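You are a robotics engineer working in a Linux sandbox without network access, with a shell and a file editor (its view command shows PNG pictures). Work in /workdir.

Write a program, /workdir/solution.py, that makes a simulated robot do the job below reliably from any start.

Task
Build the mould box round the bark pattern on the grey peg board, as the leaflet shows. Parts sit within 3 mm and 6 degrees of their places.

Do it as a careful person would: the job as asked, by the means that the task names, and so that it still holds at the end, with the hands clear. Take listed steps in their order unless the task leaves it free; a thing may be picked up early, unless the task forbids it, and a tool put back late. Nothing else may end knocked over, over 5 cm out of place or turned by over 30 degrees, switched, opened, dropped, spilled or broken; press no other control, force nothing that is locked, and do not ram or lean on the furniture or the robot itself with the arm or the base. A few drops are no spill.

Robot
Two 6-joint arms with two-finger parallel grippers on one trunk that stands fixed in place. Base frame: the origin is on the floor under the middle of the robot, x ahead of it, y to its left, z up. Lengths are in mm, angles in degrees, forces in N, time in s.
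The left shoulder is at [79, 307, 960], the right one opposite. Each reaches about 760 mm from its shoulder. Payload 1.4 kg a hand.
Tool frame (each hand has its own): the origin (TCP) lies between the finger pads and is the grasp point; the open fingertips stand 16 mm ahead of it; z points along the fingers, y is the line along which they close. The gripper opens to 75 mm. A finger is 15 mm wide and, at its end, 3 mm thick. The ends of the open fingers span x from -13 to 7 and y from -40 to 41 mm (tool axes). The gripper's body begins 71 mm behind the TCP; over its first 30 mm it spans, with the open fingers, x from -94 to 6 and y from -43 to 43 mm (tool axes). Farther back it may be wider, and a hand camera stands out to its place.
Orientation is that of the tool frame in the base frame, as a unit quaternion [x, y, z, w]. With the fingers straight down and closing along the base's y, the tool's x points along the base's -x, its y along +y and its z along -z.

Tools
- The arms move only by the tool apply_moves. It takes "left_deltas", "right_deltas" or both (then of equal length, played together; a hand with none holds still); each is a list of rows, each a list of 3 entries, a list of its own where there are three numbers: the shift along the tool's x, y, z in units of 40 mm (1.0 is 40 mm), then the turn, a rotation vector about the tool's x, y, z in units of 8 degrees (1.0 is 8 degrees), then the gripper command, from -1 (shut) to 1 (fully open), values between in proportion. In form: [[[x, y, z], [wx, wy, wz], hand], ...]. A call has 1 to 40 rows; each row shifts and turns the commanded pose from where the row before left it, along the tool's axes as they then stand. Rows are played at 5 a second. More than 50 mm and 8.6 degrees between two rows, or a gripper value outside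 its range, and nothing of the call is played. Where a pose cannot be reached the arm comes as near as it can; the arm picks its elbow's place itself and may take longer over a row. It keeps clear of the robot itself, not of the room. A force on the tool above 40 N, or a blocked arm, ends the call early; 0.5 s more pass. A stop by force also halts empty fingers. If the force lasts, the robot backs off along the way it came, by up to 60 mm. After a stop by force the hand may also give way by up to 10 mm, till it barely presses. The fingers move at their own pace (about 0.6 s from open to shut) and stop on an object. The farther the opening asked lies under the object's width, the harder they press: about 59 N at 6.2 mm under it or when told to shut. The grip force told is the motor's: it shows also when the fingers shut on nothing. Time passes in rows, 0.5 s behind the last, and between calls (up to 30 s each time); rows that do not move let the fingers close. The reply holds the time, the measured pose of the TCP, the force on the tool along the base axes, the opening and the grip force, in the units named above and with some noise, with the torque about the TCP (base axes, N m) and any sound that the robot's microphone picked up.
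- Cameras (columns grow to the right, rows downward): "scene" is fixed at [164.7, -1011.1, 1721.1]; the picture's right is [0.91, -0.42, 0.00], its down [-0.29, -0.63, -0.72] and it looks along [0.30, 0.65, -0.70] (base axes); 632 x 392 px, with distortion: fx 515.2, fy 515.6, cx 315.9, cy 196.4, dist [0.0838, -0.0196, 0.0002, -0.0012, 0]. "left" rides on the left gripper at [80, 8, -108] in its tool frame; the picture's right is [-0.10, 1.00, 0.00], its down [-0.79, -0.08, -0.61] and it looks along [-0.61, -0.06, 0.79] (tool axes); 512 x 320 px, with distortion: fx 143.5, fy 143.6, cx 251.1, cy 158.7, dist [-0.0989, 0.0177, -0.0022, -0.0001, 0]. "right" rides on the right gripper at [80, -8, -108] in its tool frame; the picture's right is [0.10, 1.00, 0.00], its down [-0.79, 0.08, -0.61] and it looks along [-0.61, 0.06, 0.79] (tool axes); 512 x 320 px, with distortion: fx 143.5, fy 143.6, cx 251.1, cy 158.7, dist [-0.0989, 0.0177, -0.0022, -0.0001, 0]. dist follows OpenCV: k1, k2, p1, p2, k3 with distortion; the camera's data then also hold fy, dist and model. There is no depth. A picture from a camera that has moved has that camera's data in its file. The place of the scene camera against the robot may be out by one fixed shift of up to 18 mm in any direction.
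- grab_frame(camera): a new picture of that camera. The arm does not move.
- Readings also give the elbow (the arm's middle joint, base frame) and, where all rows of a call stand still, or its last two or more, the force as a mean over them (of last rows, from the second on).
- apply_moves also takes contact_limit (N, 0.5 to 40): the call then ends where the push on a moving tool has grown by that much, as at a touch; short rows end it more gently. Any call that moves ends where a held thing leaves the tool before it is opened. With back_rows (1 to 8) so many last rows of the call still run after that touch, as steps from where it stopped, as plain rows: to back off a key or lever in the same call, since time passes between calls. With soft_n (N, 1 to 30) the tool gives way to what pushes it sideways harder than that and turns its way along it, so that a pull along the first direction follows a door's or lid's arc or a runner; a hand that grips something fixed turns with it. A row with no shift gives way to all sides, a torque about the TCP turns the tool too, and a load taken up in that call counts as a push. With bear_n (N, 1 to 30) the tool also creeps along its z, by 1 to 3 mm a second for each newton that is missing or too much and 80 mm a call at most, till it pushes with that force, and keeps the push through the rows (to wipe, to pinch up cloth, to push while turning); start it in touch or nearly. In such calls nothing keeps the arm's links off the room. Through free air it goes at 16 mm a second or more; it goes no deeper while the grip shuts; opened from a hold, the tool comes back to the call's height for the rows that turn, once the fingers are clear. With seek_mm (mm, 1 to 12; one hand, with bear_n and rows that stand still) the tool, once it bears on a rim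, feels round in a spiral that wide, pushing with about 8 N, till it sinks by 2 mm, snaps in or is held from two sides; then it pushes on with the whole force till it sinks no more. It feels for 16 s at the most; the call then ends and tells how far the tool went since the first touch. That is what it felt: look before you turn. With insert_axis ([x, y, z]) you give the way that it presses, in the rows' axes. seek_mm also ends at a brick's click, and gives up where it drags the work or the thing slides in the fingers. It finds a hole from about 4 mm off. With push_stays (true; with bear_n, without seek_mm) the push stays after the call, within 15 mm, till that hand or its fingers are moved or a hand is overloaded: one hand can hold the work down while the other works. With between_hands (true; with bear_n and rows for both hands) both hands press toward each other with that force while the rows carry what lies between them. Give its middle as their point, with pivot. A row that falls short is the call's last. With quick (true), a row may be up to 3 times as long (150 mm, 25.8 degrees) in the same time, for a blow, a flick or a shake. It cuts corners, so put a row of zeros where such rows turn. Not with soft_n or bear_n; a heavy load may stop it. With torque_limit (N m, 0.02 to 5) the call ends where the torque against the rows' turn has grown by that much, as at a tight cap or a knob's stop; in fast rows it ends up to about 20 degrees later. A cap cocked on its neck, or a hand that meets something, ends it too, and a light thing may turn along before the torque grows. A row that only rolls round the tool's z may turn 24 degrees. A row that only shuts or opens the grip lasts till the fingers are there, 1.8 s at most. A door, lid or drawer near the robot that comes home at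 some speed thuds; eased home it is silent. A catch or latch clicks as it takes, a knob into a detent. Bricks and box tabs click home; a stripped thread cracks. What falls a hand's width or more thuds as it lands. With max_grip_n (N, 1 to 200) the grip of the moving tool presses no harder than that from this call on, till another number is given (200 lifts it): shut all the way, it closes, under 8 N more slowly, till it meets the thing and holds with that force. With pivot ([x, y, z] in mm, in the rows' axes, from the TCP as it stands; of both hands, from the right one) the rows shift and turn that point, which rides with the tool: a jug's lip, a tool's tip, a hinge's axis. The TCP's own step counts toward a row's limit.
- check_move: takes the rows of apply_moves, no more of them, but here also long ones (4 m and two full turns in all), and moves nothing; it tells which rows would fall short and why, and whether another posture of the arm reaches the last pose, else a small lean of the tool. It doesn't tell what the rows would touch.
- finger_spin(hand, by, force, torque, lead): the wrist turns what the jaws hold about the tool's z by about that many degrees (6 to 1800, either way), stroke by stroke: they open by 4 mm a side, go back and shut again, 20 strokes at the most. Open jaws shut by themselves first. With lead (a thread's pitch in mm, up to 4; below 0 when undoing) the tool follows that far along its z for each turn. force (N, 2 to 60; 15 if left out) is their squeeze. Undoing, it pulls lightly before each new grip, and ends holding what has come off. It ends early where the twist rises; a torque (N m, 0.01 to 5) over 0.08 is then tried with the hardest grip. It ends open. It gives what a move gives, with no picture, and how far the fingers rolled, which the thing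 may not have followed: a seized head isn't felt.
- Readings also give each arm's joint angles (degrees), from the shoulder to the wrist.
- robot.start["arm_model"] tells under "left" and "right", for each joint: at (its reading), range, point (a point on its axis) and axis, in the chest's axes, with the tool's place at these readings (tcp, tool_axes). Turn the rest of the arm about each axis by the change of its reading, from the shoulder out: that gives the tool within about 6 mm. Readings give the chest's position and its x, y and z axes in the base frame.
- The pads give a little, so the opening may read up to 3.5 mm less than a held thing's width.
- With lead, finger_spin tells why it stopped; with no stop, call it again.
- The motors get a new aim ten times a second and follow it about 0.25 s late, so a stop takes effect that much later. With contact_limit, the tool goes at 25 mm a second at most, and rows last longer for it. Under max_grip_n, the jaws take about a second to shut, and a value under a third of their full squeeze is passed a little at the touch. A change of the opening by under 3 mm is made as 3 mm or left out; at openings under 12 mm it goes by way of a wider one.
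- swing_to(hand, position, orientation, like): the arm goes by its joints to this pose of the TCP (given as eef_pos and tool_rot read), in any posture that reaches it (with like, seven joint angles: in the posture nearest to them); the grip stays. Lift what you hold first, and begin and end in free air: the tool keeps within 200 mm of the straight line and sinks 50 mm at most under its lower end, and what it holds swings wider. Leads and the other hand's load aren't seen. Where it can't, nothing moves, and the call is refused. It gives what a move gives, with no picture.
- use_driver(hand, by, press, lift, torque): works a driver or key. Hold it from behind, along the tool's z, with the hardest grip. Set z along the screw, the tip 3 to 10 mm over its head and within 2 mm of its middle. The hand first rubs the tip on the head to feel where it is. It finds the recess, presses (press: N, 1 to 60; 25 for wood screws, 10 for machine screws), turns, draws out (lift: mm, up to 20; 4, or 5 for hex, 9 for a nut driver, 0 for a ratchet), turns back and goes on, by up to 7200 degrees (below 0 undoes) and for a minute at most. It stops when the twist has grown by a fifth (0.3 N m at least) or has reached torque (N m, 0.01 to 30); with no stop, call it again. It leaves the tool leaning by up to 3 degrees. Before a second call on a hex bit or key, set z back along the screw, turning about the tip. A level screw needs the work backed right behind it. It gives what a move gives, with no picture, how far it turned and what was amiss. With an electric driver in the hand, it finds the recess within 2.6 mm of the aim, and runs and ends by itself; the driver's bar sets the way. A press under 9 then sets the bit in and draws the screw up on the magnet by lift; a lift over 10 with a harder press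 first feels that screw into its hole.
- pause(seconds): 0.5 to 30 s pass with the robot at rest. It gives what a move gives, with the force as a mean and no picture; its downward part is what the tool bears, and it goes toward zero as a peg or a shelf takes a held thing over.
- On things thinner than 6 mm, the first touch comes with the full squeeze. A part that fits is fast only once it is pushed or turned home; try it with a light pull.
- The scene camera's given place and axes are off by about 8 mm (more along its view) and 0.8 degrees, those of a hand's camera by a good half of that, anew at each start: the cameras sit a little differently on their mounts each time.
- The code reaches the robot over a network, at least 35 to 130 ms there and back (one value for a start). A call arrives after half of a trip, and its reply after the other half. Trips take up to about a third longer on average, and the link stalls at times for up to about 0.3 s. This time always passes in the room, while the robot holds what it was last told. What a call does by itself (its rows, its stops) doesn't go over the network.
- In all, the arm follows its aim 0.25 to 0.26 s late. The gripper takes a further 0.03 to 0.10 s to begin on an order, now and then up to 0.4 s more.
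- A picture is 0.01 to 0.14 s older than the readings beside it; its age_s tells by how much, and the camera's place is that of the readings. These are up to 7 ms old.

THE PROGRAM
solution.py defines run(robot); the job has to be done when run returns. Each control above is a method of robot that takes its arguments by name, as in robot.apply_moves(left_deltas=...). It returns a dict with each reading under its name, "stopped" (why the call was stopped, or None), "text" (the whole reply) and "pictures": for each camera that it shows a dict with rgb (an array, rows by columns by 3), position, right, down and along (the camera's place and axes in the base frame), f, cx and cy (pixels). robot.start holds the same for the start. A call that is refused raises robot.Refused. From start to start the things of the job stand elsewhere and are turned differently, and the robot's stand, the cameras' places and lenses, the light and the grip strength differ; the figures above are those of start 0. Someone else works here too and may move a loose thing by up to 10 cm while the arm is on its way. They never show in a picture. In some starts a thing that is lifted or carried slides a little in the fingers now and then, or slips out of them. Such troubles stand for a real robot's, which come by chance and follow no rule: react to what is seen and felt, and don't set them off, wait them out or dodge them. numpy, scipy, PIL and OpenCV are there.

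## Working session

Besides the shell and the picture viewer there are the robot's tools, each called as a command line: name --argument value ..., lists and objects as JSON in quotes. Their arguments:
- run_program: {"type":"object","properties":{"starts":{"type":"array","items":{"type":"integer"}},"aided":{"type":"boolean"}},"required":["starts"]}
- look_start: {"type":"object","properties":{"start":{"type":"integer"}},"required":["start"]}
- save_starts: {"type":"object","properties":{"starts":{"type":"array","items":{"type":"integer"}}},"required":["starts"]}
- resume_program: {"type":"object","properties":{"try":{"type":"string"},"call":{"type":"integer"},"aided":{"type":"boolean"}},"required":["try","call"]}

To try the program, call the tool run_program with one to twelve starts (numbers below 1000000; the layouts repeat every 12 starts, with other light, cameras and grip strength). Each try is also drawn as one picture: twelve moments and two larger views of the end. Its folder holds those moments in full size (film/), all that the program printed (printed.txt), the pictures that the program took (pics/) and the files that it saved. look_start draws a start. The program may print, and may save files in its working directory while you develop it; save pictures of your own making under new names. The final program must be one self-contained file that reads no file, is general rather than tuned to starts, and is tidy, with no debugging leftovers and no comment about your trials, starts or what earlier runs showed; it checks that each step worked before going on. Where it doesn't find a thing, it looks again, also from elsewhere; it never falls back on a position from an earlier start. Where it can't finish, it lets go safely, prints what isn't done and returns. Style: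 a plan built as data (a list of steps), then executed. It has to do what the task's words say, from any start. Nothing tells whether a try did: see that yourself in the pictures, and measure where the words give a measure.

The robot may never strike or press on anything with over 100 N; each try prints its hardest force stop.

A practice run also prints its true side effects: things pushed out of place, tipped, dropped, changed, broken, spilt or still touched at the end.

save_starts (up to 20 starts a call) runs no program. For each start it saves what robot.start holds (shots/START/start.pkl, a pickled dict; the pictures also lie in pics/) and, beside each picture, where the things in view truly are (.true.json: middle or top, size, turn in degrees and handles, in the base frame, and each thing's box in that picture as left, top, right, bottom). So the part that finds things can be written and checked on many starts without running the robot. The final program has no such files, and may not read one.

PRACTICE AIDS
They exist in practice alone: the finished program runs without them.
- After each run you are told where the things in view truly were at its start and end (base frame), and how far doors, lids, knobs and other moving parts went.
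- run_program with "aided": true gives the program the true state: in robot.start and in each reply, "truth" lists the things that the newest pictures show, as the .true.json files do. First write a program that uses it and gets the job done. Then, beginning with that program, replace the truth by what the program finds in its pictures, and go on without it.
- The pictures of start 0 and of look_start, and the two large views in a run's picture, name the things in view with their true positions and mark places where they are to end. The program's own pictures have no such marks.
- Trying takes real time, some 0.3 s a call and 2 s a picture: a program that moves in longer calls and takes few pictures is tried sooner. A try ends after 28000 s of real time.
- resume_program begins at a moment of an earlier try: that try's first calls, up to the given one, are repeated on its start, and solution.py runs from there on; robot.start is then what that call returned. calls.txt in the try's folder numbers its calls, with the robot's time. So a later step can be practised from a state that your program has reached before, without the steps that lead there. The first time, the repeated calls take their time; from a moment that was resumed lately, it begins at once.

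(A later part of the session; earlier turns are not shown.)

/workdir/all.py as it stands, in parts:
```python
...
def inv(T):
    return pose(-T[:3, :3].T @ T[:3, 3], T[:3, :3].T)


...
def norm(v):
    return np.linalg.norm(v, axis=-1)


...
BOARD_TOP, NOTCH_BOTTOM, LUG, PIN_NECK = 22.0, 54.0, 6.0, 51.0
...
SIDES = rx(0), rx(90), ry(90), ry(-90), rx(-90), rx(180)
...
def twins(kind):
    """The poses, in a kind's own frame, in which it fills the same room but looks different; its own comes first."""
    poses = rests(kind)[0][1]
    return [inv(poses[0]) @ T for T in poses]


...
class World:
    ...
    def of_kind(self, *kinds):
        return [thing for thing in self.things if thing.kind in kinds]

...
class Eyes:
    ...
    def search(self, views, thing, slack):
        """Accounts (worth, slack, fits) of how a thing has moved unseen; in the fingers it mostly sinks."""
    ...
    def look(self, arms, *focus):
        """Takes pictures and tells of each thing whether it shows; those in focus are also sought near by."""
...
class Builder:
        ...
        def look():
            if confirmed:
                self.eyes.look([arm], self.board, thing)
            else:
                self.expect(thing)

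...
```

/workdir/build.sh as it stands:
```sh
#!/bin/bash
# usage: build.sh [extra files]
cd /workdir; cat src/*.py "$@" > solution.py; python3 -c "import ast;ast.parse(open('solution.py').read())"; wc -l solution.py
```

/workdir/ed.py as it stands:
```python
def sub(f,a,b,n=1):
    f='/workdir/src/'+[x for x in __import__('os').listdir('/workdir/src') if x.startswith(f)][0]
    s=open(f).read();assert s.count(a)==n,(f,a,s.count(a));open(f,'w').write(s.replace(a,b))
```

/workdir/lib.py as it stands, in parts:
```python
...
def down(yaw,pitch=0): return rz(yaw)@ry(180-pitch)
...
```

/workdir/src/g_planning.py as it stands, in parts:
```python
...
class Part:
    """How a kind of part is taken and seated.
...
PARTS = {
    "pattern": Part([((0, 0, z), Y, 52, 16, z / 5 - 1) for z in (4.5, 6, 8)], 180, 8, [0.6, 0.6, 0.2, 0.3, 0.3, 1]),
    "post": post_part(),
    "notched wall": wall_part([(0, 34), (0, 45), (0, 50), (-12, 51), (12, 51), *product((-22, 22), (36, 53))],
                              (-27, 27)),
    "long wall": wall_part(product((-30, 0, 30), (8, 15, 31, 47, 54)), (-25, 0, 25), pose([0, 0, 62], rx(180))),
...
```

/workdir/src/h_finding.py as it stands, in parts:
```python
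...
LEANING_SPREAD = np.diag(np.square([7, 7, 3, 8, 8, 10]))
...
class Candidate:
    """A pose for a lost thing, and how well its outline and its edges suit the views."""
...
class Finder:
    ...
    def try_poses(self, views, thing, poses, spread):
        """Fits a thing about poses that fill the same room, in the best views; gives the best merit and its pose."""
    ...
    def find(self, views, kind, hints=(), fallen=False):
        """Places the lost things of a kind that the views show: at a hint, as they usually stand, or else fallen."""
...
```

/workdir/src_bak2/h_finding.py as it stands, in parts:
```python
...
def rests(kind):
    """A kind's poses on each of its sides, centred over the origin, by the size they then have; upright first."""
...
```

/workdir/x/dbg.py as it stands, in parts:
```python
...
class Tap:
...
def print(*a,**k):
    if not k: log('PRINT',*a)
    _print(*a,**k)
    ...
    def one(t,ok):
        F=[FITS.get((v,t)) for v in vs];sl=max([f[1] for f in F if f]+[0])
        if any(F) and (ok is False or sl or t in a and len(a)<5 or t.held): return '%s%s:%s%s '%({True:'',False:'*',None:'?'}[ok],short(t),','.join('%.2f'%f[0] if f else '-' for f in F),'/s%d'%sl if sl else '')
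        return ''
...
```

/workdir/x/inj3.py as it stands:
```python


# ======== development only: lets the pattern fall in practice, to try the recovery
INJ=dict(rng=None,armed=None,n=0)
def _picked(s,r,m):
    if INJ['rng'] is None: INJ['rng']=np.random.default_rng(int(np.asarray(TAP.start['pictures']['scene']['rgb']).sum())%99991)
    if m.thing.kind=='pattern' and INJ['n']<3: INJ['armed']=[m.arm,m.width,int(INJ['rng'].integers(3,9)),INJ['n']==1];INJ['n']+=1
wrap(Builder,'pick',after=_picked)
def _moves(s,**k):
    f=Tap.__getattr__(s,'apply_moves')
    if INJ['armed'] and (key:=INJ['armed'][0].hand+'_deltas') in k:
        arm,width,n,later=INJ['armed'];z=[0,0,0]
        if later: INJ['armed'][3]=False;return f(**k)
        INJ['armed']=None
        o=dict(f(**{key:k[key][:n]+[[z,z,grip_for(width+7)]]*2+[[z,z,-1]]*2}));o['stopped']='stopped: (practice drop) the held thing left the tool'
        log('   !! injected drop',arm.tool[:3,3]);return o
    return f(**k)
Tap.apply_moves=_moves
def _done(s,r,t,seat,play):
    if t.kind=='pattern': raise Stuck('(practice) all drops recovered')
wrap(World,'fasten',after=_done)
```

```bash
cd /workdir && cat > t.py <<'E'
import glob,re,numpy as np
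from collections import defaultdict
R=defaultdict(list)
for d in sorted(glob.glob('runs/02[5-9]*/debug.txt')+glob.glob('runs/03*/debug.txt')):
    c=[];last=None;call=None
    for l in open(d):
        n=l.split()[0]
        if ' cands ' in l:
            if n!=call: c=[];call=n
            kind=re.search(r'cands (?:leaning )?([a-z ]+?) (?:\[|about)',l).group(1)
            if 'leaning' in l:
                for m in re.finditer(r'(?:=>|\|) (\d\.\d\d) \[([^\]]+)\]',l): c.append((kind,None,float(m.group(1)),np.array(m.group(2).split(),float)))
            else:
                for m in re.finditer(r'(\d\.\d\d) (\d\.\d\d) \[([^\]]+)\]',l): c.append((kind,float(m.group(1)),float(m.group(2)),np.array(m.group(3).split(),float)))
        if ' ADOPT ' in l: last=(l.split()[3],np.array(re.search(r'\[([^\]]+)\] yaw',l[12:]).group(1).split(),float),n)
        if ' truth {' in l and last:
            t=np.array(eval(re.search(r"'centre': (\[[^\]]+\])",l).group(1)));e=np.array(re.search(r'est centre \[([^\]]+)\]',l).group(1).split(),float)
            near=[x for x in c if x[0][:4]==last[0][:4] and np.linalg.norm(x[3]-last[1])<14 and call==last[2]]
            if near:
                s=max([x[1] for x in near if x[1]] or [0]);m=max(x[2] for x in near)
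                R[re.sub(r'\d','',last[0]),bool(np.linalg.norm((t-e)[:2])<13)].append((round(min(s,1.2)+2*m,2),s,m,d[5:17]))
for k,v in sorted(R.items()):
    v.sort();print(k,len(v),[x[:3] for x in v[:7]] if k[1] else [x for x in v[::-1][:8]], 'median',v[len(v)//2][0])
E
python3 t.py | cut -c1-420
```

```text
('board', True) 1 [(2.64, 1.64, 0.72)] median 2.64
('bridge', True) 3 [(2.5, 1.46, 0.65), (2.56, 1.41, 0.68), (2.62, 1.5, 0.71)] median 2.56
('longW', False) 23 [(2.3, 1.26, 0.55, '027_start86/'), (2.28, 1.34, 0.54, '027_start92/'), (2.25, 1.03, 0.61, '027_start90/'), (2.24, 1.18, 0.53, '027_start90/'), (2.22, 1.56, 0.51, '027_start95/'), (2.22, 1.02, 0.6, '027_start92/'), (2.2, 1.47, 0.5, '027_start86/'), (2.2, 1.21, 0.5, '027_start85/')] median 2.14
('longW', True) 10 [(2.58, 2.03, 0.69), (2.62, 1.94, 0.71), (2.74, 2.14, 0.77), (2.78, 2.24, 0.79), (2.8, 2.21, 0.8), (2.8, 2.31, 0.8), (2.82, 2.04, 0.81)] median 2.8
('notchedW', False) 1 [(2.42, 1.41, 0.61, '027_start84/')] median 2.42
('notchedW', True) 12 [(2.56, 1.6, 0.68), (2.6, 1.57, 0.7), (2.62, 1.55, 0.71), (2.64, 1.71, 0.72), (2.64, 1.78, 0.72), (2.72, 1.66, 0.76), (2.74, 2.0, 0.77)] median 2.74
('pattern', False) 8 [(1.96, 0.66, 0.65, '032_start146'), (1.94, 0.64, 0.65, '025_start66/'), (1.9, 0.62, 0.64, '032_start145'), (1.85, 0.71, 0.57, '032_start154'), (1.73, 0.51, 0.61, '032_start154'), (1.36, 0, 0.68, '032_start150'), (1.12, 0, 0.56, '032_start154'), (1.02, 0, 0.51, '032_start150')] median 1.85
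('pattern', True) 47 [(1.32, 0, 0.66), (2.42, 1.51, 0.61), (2.44, 1.18, 0.63), (2.44, 1.22, 0.62), (2.46, 1.28, 0.63), (2.5, 1.35, 0.65), (2.5, 1.55, 0.65)] median 2.68
('post', False) 15 [(2.34, 1.18, 0.58, '031_start135'), (2.28, 1.27, 0.54, '026_start73/'), (2.17, 1.13, 0.52, '031_start143'), (2.12, 1.0, 0.56, '028_start96/'), (2.09, 0.97, 0.56, '027_start88/'), (2.09, 0.89, 0.6, '026_start72/'), (1.99, 1.01, 0.49, '028_start98/'), (1.92, 0.94, 0.49, '026_start72/')] median 1.92
('post', True) 82 [(1.16, 0, 0.58), (1.98, 1.02, 0.48), (2.0, 0.98, 0.51), (2.06, 1.04, 0.51), (2.06, 1.69, 0.43), (2.09, 1.05, 0.52), (2.11, 1.01, 0.55)] median 2.38
('sprue', True) 25 [(2.24, 1.24, 0.52), (2.36, 1.18, 0.59), (2.38, 1.29, 0.59), (2.4, 1.3, 0.6), (2.42, 1.3, 0.61), (2.46, 1.32, 0.63), (2.46, 1.33, 0.63)] median 2.52
('vent', True) 4 [(2.28, 1.3, 0.54), (2.34, 1.2, 0.57), (2.46, 1.34, 0.63), (2.5, 1.47, 0.65)] median 2.46
```

```bash
cd /workdir && python3 - <<'E'
from ed import sub
sub('h','''    def find(self, views, kind, hints=(), fallen=False):
        """Places the lost things of a kind that the views show: at a hint, as they usually stand, or else fallen."""
        lost = [thing for thing in self.world.of_kind(kind) if thing.lost]
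        if not lost:
            return
''','''    def find(self, views, kind, hints, last_look):
        """Places the lost things of a kind that the views show: at a hint, as they usually stand, or else fallen.

        A poor match for a thing that may have fallen anywhere counts only at the last look.
        """
        lost = [thing for thing in self.world.of_kind(kind) if thing.lost]
        if not lost:
            return
        fallen, least = bool(hints) or last_look, 2.0 if hints and not last_look else 1.65
''')
sub('h','product(rests(kind), (0, 20)) if','product(rests(kind), (0, BOARD_TOP)) if')
sub('h','candidate.rank > 1.65 and','candidate.rank > least and')
sub('h','''            found.append(Candidate(level.score, *self.try_poses(views, thing, T @ twins(thing.kind), LEANING_SPREAD)))
        return found''','''            found.append(self.try_poses(views, thing, T @ twins(thing.kind), LEANING_SPREAD))
        return [Candidate(min(level.score, 1.2) - 0.06, merit, T) for merit, T in found]''')
sub('j','hints + seats, fallen=bool(hints) or stops is rounds[-1])','hints + seats, last_look=stops is rounds[-1])')
E
sed -n '/def leaning/,/def adopt/p' src/h_finding.py; ./build.sh x/dbg.py x/inj3.py
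```

```text
    def leaning(self, views, thing, level):
        """Fits a thing that leans on something, about a candidate that has it level."""
        shape, found = thing.shape, []
        foot = level.pose @ inv(shape.resting(side_up(level.pose))[0])
        middle = pose(apply(level.pose, shape.middle), rz(heading(foot[:3, 0])))
        for axis, angle in product((rx, ry), (-48, -24, 24, 48)):
            T = middle @ pose(turn=axis(angle)) @ inv(middle) @ level.pose
            T = raised(T, self.world.table - apply(T, shape.skin)[:, 2].min())
            found.append(self.try_poses(views, thing, T @ twins(thing.kind), LEANING_SPREAD))
        return [Candidate(min(level.score, 1.2) - 0.06, merit, T) for merit, T in found]

    def find(self, views, kind, hints, last_look):
        """Places the lost things of a kind that the views show: at a hint, as they usually stand, or else fallen.

        A poor match for a thing that may have fallen anywhere counts only at the last look.
        """
        lost = [thing for thing in self.world.of_kind(kind) if thing.lost]
        if not lost:
            return
        fallen, least = bool(hints) or last_look, 2.0 if hints and not last_look else 1.65
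        thing, (size, poses), most = lost[0], rests(kind)[0], len(lost) + 3
        found = [Candidate(0.9, *self.try_poses(views, thing, T @ twins(kind), SEARCH_SPREAD))
                 for T in hints if not self.taken(thing, T)]
        standing = list(filter(upright, poses))
        found += self.candidates(views, thing, size, standing, LOOKS[kind].holder, SEARCH_SPREAD, most)

        def unclear():
            return fallen and kind in PARTS and sum(candidate.merit > CLEAR_FIT for candidate in found) < len(lost)

        for (size, poses), lift in product(rests(kind), (0, BOARD_TOP)) if unclear() else ():
            found += self.candidates(views, thing, size, poses, lift, FALLEN_SPREAD, most - 1)
        for level in sorted(found, key=lambda candidate: -candidate.rank)[:3]:
            found += self.leaning(views, thing, level) if unclear() else []
        for candidate in sorted(found, key=lambda candidate: -candidate.rank):
            if lost and candidate.merit > 0.38 and candidate.rank > least and not self.taken(thing, candidate.pose):
                if not fallen or self.on_the_table(thing, candidate.pose):
                    self.adopt(views, lost.pop(0), candidate.pose)

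    def adopt(self, views, thing, T):
2592 solution.py
```

run_program --starts '[145,146,154]' --aided true

```text
start 145: the program ran to its end; ended at 311 s after 205 calls; force stops 0; side effects: none; picture: runs/033_start145/film.png
truly, at the start (base frame, mm): peg board middle [389.0, -177.0, 762.0], turned -16.0 degrees; corner post middle [487.0, -411.0, 773.0], turned 166.0 degrees; corner post middle [584.0, -526.0, 773.0], turned -52.0 degrees; corner post middle [626.0, -71.0, 773.0], turned 148.0 degrees; corner post middle [628.0, -299.0, 773.0], turned -12.0 degrees; long mould wall middle [545.0, 205.0, 777.0], turned 5.0 degrees; notched mould wall middle [550.0, 155.0, 777.0], turned 5.0 degrees; long mould wall middle [554.0, 105.0, 777.0], turned 5.0 degrees; notched mould wall middle [559.0, 55.0, 777.0], turned 5.0 degrees; bark pattern middle [362.0, 95.0, 749.0], turned 1.0 degrees; wooden bridge middle [308.0, -470.0, 750.0], turned -100.0 degrees; sprue pin middle [384.0, -519.0, 774.0], turned 142.0 degrees; vent pin middle [381.0, -416.0, 779.0], turned -85.0 degrees; silicone beaker middle [365.0, 440.0, 918.0], turned -90.0 degrees; air filter middle [365.0, 365.0, 896.0], turned -90.0 degrees; blue pump valve middle [455.0, 380.0, 905.0], turned -90.0 degrees
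truly, at the end (base frame, mm): peg board middle [389.0, -177.0, 762.0], turned -16.0 degrees; corner post middle [487.0, -411.0, 773.0], turned 166.0 degrees; corner post middle [584.0, -526.0, 773.0], turned -52.0 degrees; corner post middle [626.0, -71.0, 773.0], turned 148.0 degrees; corner post middle [628.0, -299.0, 773.0], turned -12.0 degrees; long mould wall middle [545.0, 205.0, 777.0], turned 5.0 degrees; notched mould wall middle [550.0, 155.0, 777.0], turned 5.0 degrees; long mould wall middle [554.0, 105.0, 777.0], turned 5.0 degrees; notched mould wall middle [559.0, 55.0, 777.0], turned 5.0 degrees; bark pattern middle [389.0, -177.0, 771.0], turned -16.0 degrees; wooden bridge middle [308.0, -470.0, 750.0], turned -100.0 degrees; sprue pin middle [384.0, -519.0, 774.0], turned 142.0 degrees; vent pin middle [381.0, -416.0, 779.0], turned -85.0 degrees; air filter middle [365.0, 365.0, 896.0], turned -90.0 degrees; silicone beaker middle [365.0, 440.0, 918.0], turned -90.0 degrees; blue pump valve middle [455.0, 380.0, 905.0], turned -90.0 degrees
Setback: the right arm stopped: (practice drop) the held thing left the tool.
Setback: the right arm stopped: (practice drop) the held thing left the tool.
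Setback: the right arm stopped: (practice drop) the held thing left the tool.
Stopping: (practice) all drops recovered.
Not done: set the bark pattern on its pins; set the four posts on their pegs; slide the notched walls into the grooves; slide the long walls into the grooves; lay the bridge in the notches; put the sprue pin in the red hole; put the vent pin in the yellow hole; check the box from three sides.

start 146: the program ran to its end; ended at 329 s after 233 calls; force stops 0; side effects: none; picture: runs/033_start146/film.png
truly, at the start (base frame, mm): peg board middle [523.0, 39.0, 762.0], turned 176.0 degrees; corner post middle [565.0, -116.0, 773.0], turned 34.0 degrees; corner post middle [438.0, -215.0, 773.0], turned 77.0 degrees; corner post middle [432.0, -270.0, 773.0], turned 6.0 degrees; corner post middle [686.0, -115.0, 773.0], turned -30.0 degrees; long mould wall middle [628.0, 363.0, 777.0], turned -24.0 degrees; notched mould wall middle [607.0, 317.0, 777.0], turned -24.0 degrees; long mould wall middle [586.0, 272.0, 777.0], turned -24.0 degrees; notched mould wall middle [566.0, 226.0, 777.0], turned -24.0 degrees; bark pattern middle [401.0, 202.0, 749.0], turned -30.0 degrees; wooden bridge middle [354.0, -262.0, 750.0], turned 67.0 degrees; sprue pin middle [693.0, -214.0, 774.0], turned 131.0 degrees; vent pin middle [550.0, -252.0, 779.0], turned -79.0 degrees; small slotted disc middle [436.0, -515.0, 752.0], turned -73.0 degrees; large slotted disc middle [441.0, -645.0, 752.0], turned -90.0 degrees; spacer tube middle [528.0, -495.0, 750.0], turned -90.0 degrees
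truly, at the end (base frame, mm): peg board middle [414.0, 48.0, 762.0], turned -169.0 degrees; corner post middle [565.0, -116.0, 773.0], turned 34.0 degrees; corner post middle [438.0, -215.0, 773.0], turned 77.0 degrees; corner post middle [432.0, -270.0, 773.0], turned 6.0 degrees; corner post middle [686.0, -115.0, 773.0], turned -30.0 degrees; long mould wall middle [628.0, 363.0, 777.0], turned -24.0 degrees; notched mould wall middle [607.0, 317.0, 777.0], turned -24.0 degrees; long mould wall middle [586.0, 272.0, 777.0], turned -24.0 degrees; notched mould wall middle [566.0, 226.0, 777.0], turned -24.0 degrees; bark pattern middle [414.0, 49.0, 771.0], turned 11.0 degrees; wooden bridge middle [354.0, -262.0, 750.0], turned 67.0 degrees; sprue pin middle [693.0, -214.0, 774.0], turned 131.0 degrees; vent pin middle [550.0, -252.0, 779.0], turned -79.0 degrees; air filter middle [416.0, 565.0, 896.0], turned -90.0 degrees; small slotted disc middle [436.0, -515.0, 752.0], turned -73.0 degrees; silicone beaker middle [416.0, 640.0, 918.0], turned -90.0 degrees
Setback: the left arm stopped: (practice drop) the held thing left the tool.
Setback: the left arm stopped: (practice drop) the held thing left the tool.
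Setback: the left arm stopped: (practice drop) the held thing left the tool.
Stopping: (practice) all drops recovered.
Not done: set the bark pattern on its pins; set the four posts on their pegs; slide the notched walls into the grooves; slide the long walls into the grooves; lay the bridge in the notches; put the sprue pin in the red hole; put the vent pin in the yellow hole; check the box from three sides.

start 154: the program ran to its end; ended at 255 s after 148 calls; force stops 0; side effects: none; picture: runs/033_start154/film.png
truly, at the start (base frame, mm): peg board middle [406.0, -167.0, 762.0], turned -82.0 degrees; corner post middle [262.0, -196.0, 773.0], turned 47.0 degrees; corner post middle [405.0, -492.0, 773.0], turned 55.0 degrees; corner post middle [554.0, -187.0, 773.0], turned 57.0 degrees; corner post middle [549.0, -313.0, 773.0], turned 144.0 degrees; long mould wall middle [520.0, 146.0, 777.0], turned -4.0 degrees; notched mould wall middle [517.0, 96.0, 777.0], turned -4.0 degrees; long mould wall middle [514.0, 47.0, 777.0], turned -4.0 degrees; notched mould wall middle [511.0, -3.0, 777.0], turned -4.0 degrees; bark pattern middle [381.0, 18.0, 749.0], turned 39.0 degrees; wooden bridge middle [338.0, -438.0, 750.0], turned 85.0 degrees; sprue pin middle [537.0, -135.0, 774.0], turned 118.0 degrees; vent pin middle [501.0, -451.0, 779.0], turned -70.0 degrees; silicone beaker middle [365.0, 440.0, 918.0], turned -90.0 degrees; air filter middle [365.0, 365.0, 896.0], turned -90.0 degrees; blue pump valve middle [455.0, 380.0, 905.0], turned -90.0 degrees
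truly, at the end (base frame, mm): peg board middle [406.0, -167.0, 762.0], turned -82.0 degrees; corner post middle [262.0, -196.0, 773.0], turned 47.0 degrees; corner post middle [405.0, -492.0, 773.0], turned 55.0 degrees; corner post middle [554.0, -187.0, 773.0], turned 57.0 degrees; corner post middle [549.0, -313.0, 773.0], turned 144.0 degrees; long mould wall middle [520.0, 146.0, 777.0], turned -4.0 degrees; notched mould wall middle [517.0, 96.0, 777.0], turned -4.0 degrees; long mould wall middle [514.0, 47.0, 777.0], turned -4.0 degrees; notched mould wall middle [511.0, -3.0, 777.0], turned -4.0 degrees; bark pattern middle [410.0, -94.0, 771.0], turned 84.0 degrees; wooden bridge middle [338.0, -438.0, 750.0], turned 85.0 degrees; sprue pin middle [537.0, -135.0, 774.0], turned 118.0 degrees; vent pin middle [501.0, -451.0, 779.0], turned -70.0 degrees; air filter middle [365.0, 365.0, 896.0], turned -90.0 degrees; silicone beaker middle [365.0, 440.0, 918.0], turned -90.0 degrees; blue pump valve middle [455.0, 380.0, 905.0], turned -90.0 degrees
Setback: the right arm stopped: (practice drop) the held thing left the tool.
Setback: the right arm stopped: (practice drop) the held thing left the tool.
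Setback: no hand can take the pattern as it seems to lie.
Stopping: no hand has a way to go on.
Not done: set the bark pattern on its pins; set the four posts on their pegs; slide the notched walls into the grooves; slide the long walls into the grooves; lay the bridge in the notches; put the sprue pin in the red hole; put the vent pin in the yellow hole; check the box from three sides.
```

```bash
cd /workdir && grep -v "votes" runs/033_start146/debug.txt | grep "ADOPT\|truth\|PRINT\|PICK\|inject\|BERTH\|   board" | tail -22 | cut -c1-220;  echo; grep -v "votes" runs/033_start154/debug.txt | grep "cands\|ADOPT\|truth\|PRINT\|PICK\|inject" | tail -12 | cut -c1-200
```

```text
[100 145s]     board [487.9  59.4 739.9] yaw 10 tilt 0 tool [543.  121.  854.4] yaw -170 tilt 150 [([487.0, 60.0, 762.0], -170.0, 0)]
[100 145s] PICK pattern6 left [402.1 201.8 740.4] yaw -30 tilt 0 pitch 15>15 tcp [-4.1  0.  21.5] cost 1.9 -> [487.9  59.4 761.9] yaw 10 tilt 0 seat
[113 162s]    !! injected drop [394.6 204.8 788.1]
[113 162s] PRINT Setback: the left arm stopped: (practice drop) the held thing left the tool.
[128 179s] ADOPT board0 [414.3  47.  739.7] yaw 11 tilt 0
[128 179s]       truth {'centre': [414.0, 48.0, 762.0], 'yaw': -169.0, 'tilt': 0} est centre [414.3  47.  763.5]
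[128 179s] ADOPT pattern6 [398.2 202.3 739.9] yaw -30 tilt 0
[128 179s]       truth {'centre': [398.0, 203.0, 749.0], 'yaw': -30.0, 'tilt': 0} est centre [398.2 202.3 746.6]
[128 179s] BERTH [414.3  47.  739.7] yaw 10 tilt 0 -> [414.3  47.  739.7] yaw 10 tilt 0
[128 179s] PICK pattern6 left [398.2 202.3 739.9] yaw -30 tilt 0 pitch 15>15 tcp [-4.1  0.  21.5] cost 1.8 -> [414.3  47.  761.7] yaw 10 tilt 0 seat
[145 211s]    !! injected drop [392.7 204.3 867.4]
[145 211s] PRINT Setback: the left arm stopped: (practice drop) the held thing left the tool.
[160 230s] ADOPT pattern6 [403.2 105.  762.4] yaw -5 tilt 0
[160 230s]       truth {'centre': [403.0, 106.0, 771.0], 'yaw': -5.0, 'tilt': 0} est centre [403.2 105.  769.1]
[160 230s] PICK pattern6 left [403.2 105.  762.4] yaw -5 tilt 0 pitch 15>15 tcp [-4.1  0.  21.5] cost 1.9 -> [413.6  47.  761.4] yaw 10 tilt 0 seat
[173 250s]    !! injected drop [398.1 104.3 814.3]
[173 250s] PRINT Setback: the left arm stopped: (practice drop) the held thing left the tool.
[188 268s] ADOPT pattern6 [396.5 104.3 761.9] yaw -5 tilt 1
[188 268s]       truth {'centre': [396.0, 105.0, 771.0], 'yaw': -4.0, 'tilt': 0} est centre [396.4 104.2 768.6]
[188 268s] PICK pattern6 left [396.5 104.3 761.9] yaw -5 tilt 1 pitch 10>10 tcp [-2.8  0.  21.8] cost 1.9 -> [414.   47.1 761.5] yaw 11 tilt 0 seat
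[228 318s] PRINT Stopping: (practice) all drops recovered.
[233 328s] PRINT Not done: set the bark pattern on its pins; set the four posts on their pegs; slide the notched walls into the grooves; slide the long walls into the grooves; lay the bridge in the notches; put the sprue

[134 216s]       truth {'centre': [410.0, -94.0, 771.0], 'yaw': 84.0, 'tilt': 0} est centre [411.9 -94.  768. ]
[134 216s] PRINT Setback: no hand can take the pattern as it seems to lie.
[146 241s]    cands pattern [76.  52.  13.4] 0.0 0.81 0.38 [211.7 -37.7 738.2] yaw 91 tilt 0 | 0.71 0.37 [211.6  38.3 737.4] yaw 90 tilt 1
[146 241s]    cands pattern [76.  52.  13.4] 0 0.81 0.42 [210.3 -37.4 735.8] yaw 90 tilt 10 | 0.71 0.43 [210.8  36.  753.9] yaw 89 tilt 6
[146 241s]    cands pattern [76.  52.  13.4] 22.0 1.47 0.53 [411.7 -93.5 760.2] yaw 84 tilt 1 | 0.84 0.48 [213.7 -55.3 762.9] yaw 90 tilt 6
[146 241s]    cands leaning pattern about 0.53 [411.7 -93.5 760.2] yaw 84 tilt 1 => 0.54 [411.8 -93.9 759.9] yaw 84 tilt 2 | 0.53 [411.8 -93.5 759.3] yaw 83 tilt 0
[146 241s]    cands leaning pattern about 0.54 [411.3 -93.8 760.8] yaw 84 tilt 1 => 0.53 [411.8 -93.2 758.6] yaw 84 tilt 1 | 0.50 [412.3 -93.8 757.2] yaw 84 tilt 2
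[146 241s]    cands leaning pattern about 0.48 [213.7 -55.3 762.9] yaw 90 tilt 6 => 0.43 [212.3 -45.4 747.4] yaw 90 tilt 5 | 0.41 [212.9 -46.3 748.8] yaw 89 tilt 4
[146 241s] ADOPT pattern6 [412.2 -94.  760.2] yaw 84 tilt 1
[146 241s]       truth {'centre': [410.0, -94.0, 771.0], 'yaw': 84.0, 'tilt': 0} est centre [412.1 -94.  766.9]
[146 241s] PRINT Stopping: no hand has a way to go on.
[148 254s] PRINT Not done: set the bark pattern on its pins; set the four posts on their pegs; slide the notched walls into the grooves; slide the long walls into the grooves; lay the bridge in the no
```

```bash
cd /workdir && python3 - <<'E'
from ed import sub
sub('g','''    "pattern": Part([((0, 0, z), Y, 52, 16, z / 5 - 1) for z in (4.5, 6, 8)], 180, 8, [0.6, 0.6, 0.2, 0.3, 0.3, 1]),
''','''    "pattern": Part([((x, 0, z), Y, 52, 16, abs(x) / 4 + z / 5 - 1) for x in (-26, 0, 26) for z in (4.5, 6, 8)],
                    180, 8, [0.6, 0.6, 0.2, 0.3, 0.3, 1]),
''')
E
./build.sh; python3 acc.py 026 027 028 029; for d in runs/028_* runs/029_*; do echo $d $(awk '/PICK bridge/{f=1} f&&/settled|pressed|SEATED bridge/{a[n++]=$0} /SEATED bridge/{for(i=n-3;i<n;i++){s=a[i];sub(/^\[[^]]*\] */,"",s);sub(/ (lag|rot).*/,"",s);printf "%s | ",s};exit}' $d/debug.txt) $(grep "PICK bridge" $d/debug.txt | tail -1 | grep -o "right\|left\|>[-0-9]* tcp\|yaw [-0-9]* tilt . seat" | tr '\n' ' '); done | cut -c6-220
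```

```text
2466 solution.py
runs/027_start87 [[1.0, 0.8], [2.0, 1.1], [1.0, 1.4]]
runs/027_start89 [[-1.7, 1.2], [-1.8, 1.5], [-2.6, 0.8]]
runs/027_start91 [[-2.2, 0.9], [-2.2, 1.7], [-2.3, 1.1]]
runs/028_start100 [[1.3, -0.6], [2.1, -0.9], [2.0, -1.2]]
runs/029_start110 [[-1.7, -0.5], [-1.6, -1.7], [-2.2, -0.8]]
runs/029_start112 [[2.0, 0.4], [2.8, -0.3], [1.8, 0.6]]
runs/029_start113 [[-1.7, 1.0], [-1.8, 1.3], [-1.5, 1.5]]
runs/029_start114 [[1.7, 0.8], [1.1, 2.0], [1.9, 1.2]]
29 norms | bridge world | bridge local | sprue rel | vent rel
 [ 1.26  1.57  1.51  0.73  0.13  0.03  0.25 -0.05 -0.02 -0.08  0.03] 
 [0.59 0.67 0.67 0.59 1.02 1.22 0.61 0.42 0.66 0.48 0.5 ] 
 [2.42 2.81 2.71 1.6  2.2  2.23 1.34 1.   1.27 1.   1.09]
028_start100 settled [ 0.9 0.3 -1.5] | pressed [ 1.5 0.5 10.8] | SEATED bridge8 [-1.1 0.1 1.3 -0.3 0. -0.1] | right >35 tcp yaw -156 tilt 0 seat
028_start101 settled [ 0.5 -0.3 -1.7] | pressed [-0. 0.1 9.8] | SEATED bridge8 [-0.2 0.2 1.1 0.2 0.3 -0. ] | right >20 tcp yaw -84 tilt 0 seat
028_start102 settled [ 0.2 0.3 -2. ] | pressed [ 0.9 0.4 10.7] | SEATED bridge8 [0.8 0.2 1.1 0.6 0. 0.2] | right >15 tcp yaw -58 tilt 0 seat
028_start103 settled [ 0. 0.4 -0.4] | pressed [ 0. 1.9 10.1] | SEATED bridge8 [ 1. -0.3 1. -0.5 -0. -0.1] | right >30 tcp yaw 88 tilt 0 seat
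028_start104 settled [ 0.3 -0.4 0.2] | pressed [ 0.6 -0.5 9.7] | SEATED bridge8 [ 0.8 0.7 1.2 0.8 -0. -0.2] | right >10 tcp yaw -80 tilt 0 seat
028_start105 settled [-0.5 0. -1. ] | pressed [-0.5 -0.7 9.8] | SEATED bridge8 [-0.2 -0.5 1.1 0.2 0.2 0. ] | right >15 tcp yaw 153 tilt 0 seat
028_start106 settled [ 0.2 -0.4 -1.9] | pressed [ 0.6 -0.3 10.3] | SEATED bridge8 [ 0.3 0.5 1.2 -0.4 -0. -0.1] | right >15 tcp yaw -82 tilt 0 seat
028_start107 settled [ 0.1 0.2 -0.3] | pressed [ 0.7 0.2 10. ] | SEATED bridge8 [ 0.6 0.7 1.1 -0.2 -0.1 -0.1] | right >15 tcp yaw -65 tilt 0 seat
028_start96 settled [ 0.3 0. -0.5] | pressed [ 1.2 0.4 10.2] | SEATED bridge8 [-0.7 1.2 1.2 1.1 0.1 0. ] | right >15 tcp yaw -84 tilt 0 seat
028_start97 settled [-0.4 -0.2 -0.2] | pressed [ 0.5 -0.1 10.3] | SEATED bridge8 [ 0.1 -0.2 1.2 -0.3 -0.1 0.1] | right >15 tcp yaw -16 tilt 0 seat
028_start98 settled [ 0.1 0.2 -0.9] | pressed [ 0.9 0.9 10.3] | SEATED bridge8 [ 0.7 0.5 1.4 -0.1 0.1 0.3] | right >25 tcp yaw 11 tilt 0 seat
028_start99 settled [ 0.4 0.5 -0.9] | pressed [0.2 0.6 9.9] | SEATED bridge8 [-0.4 0.5 1.2 0.2 0.3 0.1] | right >25 tcp yaw -89 tilt 0 seat
029_start108 settled [-0.3 0.2 -2.5] | pressed [ 1.2 1.2 10.3] | SEATED bridge8 [-0.5 1.6 1.1 1.3 0.1 0.1] | right >15 tcp yaw -84 tilt 0 seat
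029_start109 settled [ 0.1 -0.7 -2.5] | pressed [ 0.7 0.1 10.1] | SEATED bridge8 [ 0.6 0.3 1.3 -0.4 0.1 0.5] | right >15 tcp yaw -16 tilt 0 seat
029_start110 settled [ 0. 0. -1.9] | pressed [ 1.8 -0.4 10. ] | SEATED bridge8 [ 1.1 0.4 1.3 0.2 -0. 0.2] | right >30 tcp yaw 11 tilt 0 seat
029_start111 settled [ 0.3 -0.1 0.1] | pressed [0.7 1.3 9.6] | SEATED bridge8 [-0.7 0.8 0.9 -0.1 0. 0. ] | right >20 tcp yaw -89 tilt 0 seat
029_start112 settled [-0.4 -0.2 -1.2] | pressed [ 1.4 2. 10. ] | SEATED bridge8 [-1.4 -0. 1.1 0.5 0. 0.1] | right >35 tcp yaw -155 tilt 0 seat
029_start113 settled [ 0.1 -0.2 -1.6] | pressed [1.3 0.9 9. ] | SEATED bridge8 [-1. 1.4 0.9 0.3 0. -0.2] | right >15 tcp yaw -84 tilt 0 seat
029_start114 settled [ 0.5 -0.3 -0.2] | pressed [ 1.5 -1.2 10.3] | SEATED bridge8 [-1.4 -0.6 1.2 -0.4 0.1 0.2] | left >35 tcp yaw 124 tilt 0 seat
029_start115 settled [ 0.6 -0.4 -0.3] | pressed [0.3 1.8 9.8] | SEATED bridge8 [ 1.5 -0.7 1. 0.1 -0. 0.1] | right >30 tcp yaw 89 tilt 0 seat
029_start116 settled [-0.3 -0.3 -0.3] | pressed [0.4 0.2 9.9] | SEATED bridge8 [-0.3 0.5 0.9 0. 0. 0.1] | right >10 tcp yaw -80 tilt 0 seat
029_start117 settled [-0.2 0.3 -1.5] | pressed [0.2 0.2 9.7] | SEATED bridge8 [-0.1 -0.2 1. 0.6 -0.1 -0.1] | right >15 tcp yaw 153 tilt 0 seat
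029_start118 settled [-0.3 -0. -1.1] | pressed [0.7 0.7 9.6] | SEATED bridge8 [-1. 1. 1.1 0.6 0. -0. ] | right >15 tcp yaw -82 tilt 0 seat
029_start119 settled [-0.2 -0.2 -1.7] | pressed [0.8 0.5 9.7] | SEATED bridge8 [ 0.3 1. 1.1 0.1 -0.3 -0.1] | right >15 tcp yaw -64 tilt 0 seat
```

```bash
cd /workdir && python3 - <<'E'
from ed import sub
sub('g','''    sides: how it can be set down.  flip: the pose that is as good upside down, if there is one.
''','''    sides: how it can be set down.  flip: the pose that is as good upside down, if there is one.
    press: how far below its seat the arm aims; little where a push would shift the loose bridge.
''')
sub('g','''sides=SIDES, flip=None):
        self.depth, self.play, self.sides = depth, play, sides''','''sides=SIDES, flip=None, press=9):
        self.depth, self.play, self.sides, self.press = depth, play, sides, press''')
sub('g','sides=SIDES[2:4])','sides=SIDES[2:4], press=2)')
sub('g','[1.2, 0.7, 0.3, 0.4, 0.2, 0.5]),','[1.2, 0.7, 0.3, 0.4, 0.2, 0.5], press=3),')
sub('j','''        mouth, planned = PARTS[thing.kind].depth, inv(thing.local)
''','''        mouth, planned = PARTS[thing.kind].depth, inv(thing.local)
        heights = [mouth - sunk for sunk in (11, 26) if sunk < mouth] + [-PARTS[thing.kind].press]
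''')
sub('j','for height in [mouth - d for d in (11, 26) if d < mouth] + [-9])','for height in heights)')
E
for d in runs/029_start11[0-5]; do awk '/PICK sprue/{f=1} f&&/settled|pressed|SEATED/' $d/debug.txt | sed 's/^\[[^]]*\] *//; s/ \(lag\|rot\).* F / F /; s/ rot.*//; s/ open.*//' | tr '\n' '|' | tr -s ' '; echo; done; ./build.sh x/dbg.py; awk 'length>120' src/*.py | head
```

```text
settled [-0.9 0.7 0.3]|settled [0.5 0.3 0.2]|pressed [-0.4 -0.6 2.4] F [0.5, -0.8, 1.8]|pressed [-1.2 -0.5 -2.6] F [-1.4, -0.2, 2.4]|pressed [0.7 0.4 8.1] F [-0.8, -1.7, 4.6]|SEATED sprue13 [-0.2 -1.2 -0.9 -0.9 0.6 -0.2]|settled [-0.6 -0.2 -0.7]|settled [ 0.3 0. -3.5]|pressed [3.3 3.4 9. ] F [4.9, 3.1, 1.9]|settled [-0.2 -0.1 0.9]|pressed [3.7 1.7 8.9] F [5.2, 5.4, 4.4]|settled [ 0.5 0.5 -1.6]|pressed [0.6 0.4 2.9] F [-2.7, -1.3, 1.6]|pressed [0.7 0.3 1.9] F [4.8, 4.6, 1.1]|pressed [0.8 0.7 7.5] F [1.4, 1.1, 4.8]|SEATED vent14 [ 1.2 0.1 -1.2 -0.1 -0.9 0. ]|
settled [ 0.5 -0.1 1.6]|settled [-0.1 0.4 -2.2]|pressed [ 0.3 1.1 -0.2] F [-0.1, -0.6, 2.0]|pressed [-0.5 0.3 -0.6] F [1.4, 0.3, 2.4]|pressed [ 1.6 -1.7 7.8] F [1.7, 0.8, 4.0]|SEATED sprue13 [-2.6 -1.6 -1.2 -1.4 0.2 0.2]|settled [-0.5 -0.5 0.9]|settled [ 0.6 -0.1 1.1]|pressed [ 0.4 -0.1 0.7] F [0.7, -0.8, 2.6]|pressed [-1.1 0.3 -1.5] F [1.2, 1.0, 1.9]|pressed [-0.4 -0. 7.7] F [1.4, 1.8, 5.3]|SEATED vent14 [-0.8 -0.3 -1.1 0.3 0.7 -0.3]|
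settled [-0.1 -0.1 2. ]|SEATED bridge8 [-1.3 0. 1.8 -0.4 -0.1 -0. ]|settled [-0.2 -0.4 -0.4]|pressed [0.3 1.3 2.2] F [0.7, -0.2, 0.9]|pressed [-0.9 0.1 -2.2] F [-6.5, -3.5, 0.8]|pressed [ 0.8 -0.2 7.4] F [3.5, 1.9, 5.8]|SEATED sprue13 [ 0.8 1.3 -1.1 1. -0.5 -0.1]|settled [-0.4 0.5 -1. ]|settled [0.7 0.3 0.2]|pressed [1.3 0.5 2.1] F [6.1, -4.2, 0.8]|pressed [-1. 0.3 -0.4] F [6.9, -2.5, 0.4]|pressed [0. 0.2 8.9] F [-0.4, 1.3, 3.7]|SEATED vent14 [ 0. -0.8 -1. -0.9 -0.5 0.1]|
settled [ 0.4 0.2 -1. ]|settled [ 0.1 -0.5 -0.4]|pressed [ 0.3 -0.6 1.4] F [1.2, -0.1, 2.2]|pressed [0.1 0.5 0.7] F [-0.6, -0.8, 2.6]|pressed [0.2 1.1 7.4] F [-2.8, -0.8, 4.9]|SEATED sprue13 [ 0.4 -0.5 -1. 0.3 -0.2 -0.2]|settled [-0.2 -0.7 0.8]|settled [0.2 0.3 0.9]|pressed [1.6 0.7 9.2] F [2.9, 0.7, 5.2]|settled [0.4 0.3 0.2]|pressed [-1. 0.7 -1.2] F [-8.5, -3.2, -1.2]|pressed [ 0.6 -1.1 2.2] F [1.8, 1.4, 2.9]|pressed [0.7 0.5 8.1] F [3.4, 1.0, 7.2]|SEATED vent14 [-0.3 -0.7 -1.2 -0.5 0.1 0.1]|
settled [-0.2 0.5 0.9]|settled [ 0.2 -0.5 1.1]|pressed [-1.4 -0.3 -3.3] F [1.3, 1.0, 1.3]|pressed [-0.9 -0.9 -2.9] F [1.0, 0.5, 1.0]|pressed [-0.3 0.8 7.5] F [7.3, 3.7, 7.4]|SEATED sprue13 [ 0.3 0.6 -1.1 0.3 -0.6 0.2]|settled [-0.1 -0.8 1.5]|settled [-0.3 0.1 -0.1]|pressed [-0. 0.5 3. ] F [1.0, 1.5, 3.2]|pressed [-1.2 -0.2 -1.8] F [-2.4, -1.0, 0.9]|pressed [1.2 1.2 8.3] F [5.2, 4.3, 5.6]|SEATED vent14 [ 1. -1. -0.9 -0.6 -0.4 0. ]|
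settled [ 0.1 -0. 2. ]|settled [ 0.3 0.2 -1.5]|pressed [-0.1 -1.4 -0.4] F [1.4, 1.2, 1.8]|pressed [-1.4 -1.2 -4.4] F [1.7, 0.6, 1.4]|pressed [-0.3 1. 7.8] F [4.7, 1.4, 6.5]|SEATED sprue13 [ 0.6 0.3 -1.2 0. -0.5 -0.2]|settled [-0.4 -0.4 1.1]|settled [ 0.5 -0.1 1.1]|pressed [-2.1 -1.6 1.8] F [1.0, 0.8, 2.4]|pressed [-1.4 -1.7 -4.3] F [-2.2, -1.0, 1.8]|pressed [-0.2 1. 7.8] F [0.6, 0.3, 6.5]|SEATED vent14 [-0.5 0.1 -1. 0.2 0.2 -0.2]|
2574 solution.py
```

```bash
cd /workdir && cat build.sh && ls && wc -l solution.py final_v1.py src/* && ls runs | tail -30
```

```text
#!/bin/bash
# usage: build.sh [extra files]
cd /workdir; cat src/*.py "$@" > solution.py; python3 -c "import ast;ast.parse(open('solution.py').read())"; wc -l solution.py
acc.py
all.py
build.sh
cal.py
cal2.py
cal3.py
cal4.py
cal5.py
col.py
debug.txt
det1.py
det2.py
det2r.py
det3.py
dev.py
dr.py
e.py
e1.py
e2.py
e3.py
e4.py
ed.py
edge.py
edge2.py
ev.sh
final_v1.py
fit1.pkl
fit1.py
har.py
hyper.pkl
hyper.py
hyper2.pkl
hyper3.py
lib.py
mock.py
mont.py
pics
pinprof.py
plan_test.py
reloc.py
rep.py
rl.py
runs
shots
show.py
slk.py
solution.py
src
src_bak1
src_bak10
src_bak11
src_bak2
src_bak3
src_bak4
src_bak5
src_bak6
src_bak7
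src_bak8
src_bak9
st.py
st2.py
st3.py
start0
state_022_start4.npy
state_023_start38.npy
state_023_start42.npy
state_023_start50.npy
sup.py
sv.py
t.py
t2.py
t3.py
t4.py
t84.py
t85.py
t86.py
t87.py
th.pkl
v
vis0.py
vis1.py
vt.py
vt2.py
vt3.py
x
  2574 solution.py
  2437 final_v1.py
   194 src/a_geometry.py
   239 src/b_shapes.py
   227 src/c_vision.py
   236 src/d_world.py
   183 src/e_arm.py
   204 src/f_eyes.py
   432 src/g_planning.py
   205 src/h_finding.py
    83 src/i_traffic.py
   465 src/j_job.py
  7479 total
030_start129
030_start130
030_start131
031_start132
031_start133
031_start134
031_start135
031_start136
031_start137
031_start138
031_start139
031_start140
031_start141
031_start142
031_start143
032_start144
032_start145
032_start146
032_start147
032_start148
032_start149
032_start150
032_start151
032_start152
032_start153
032_start154
032_start155
033_start145
033_start146
033_start154
```

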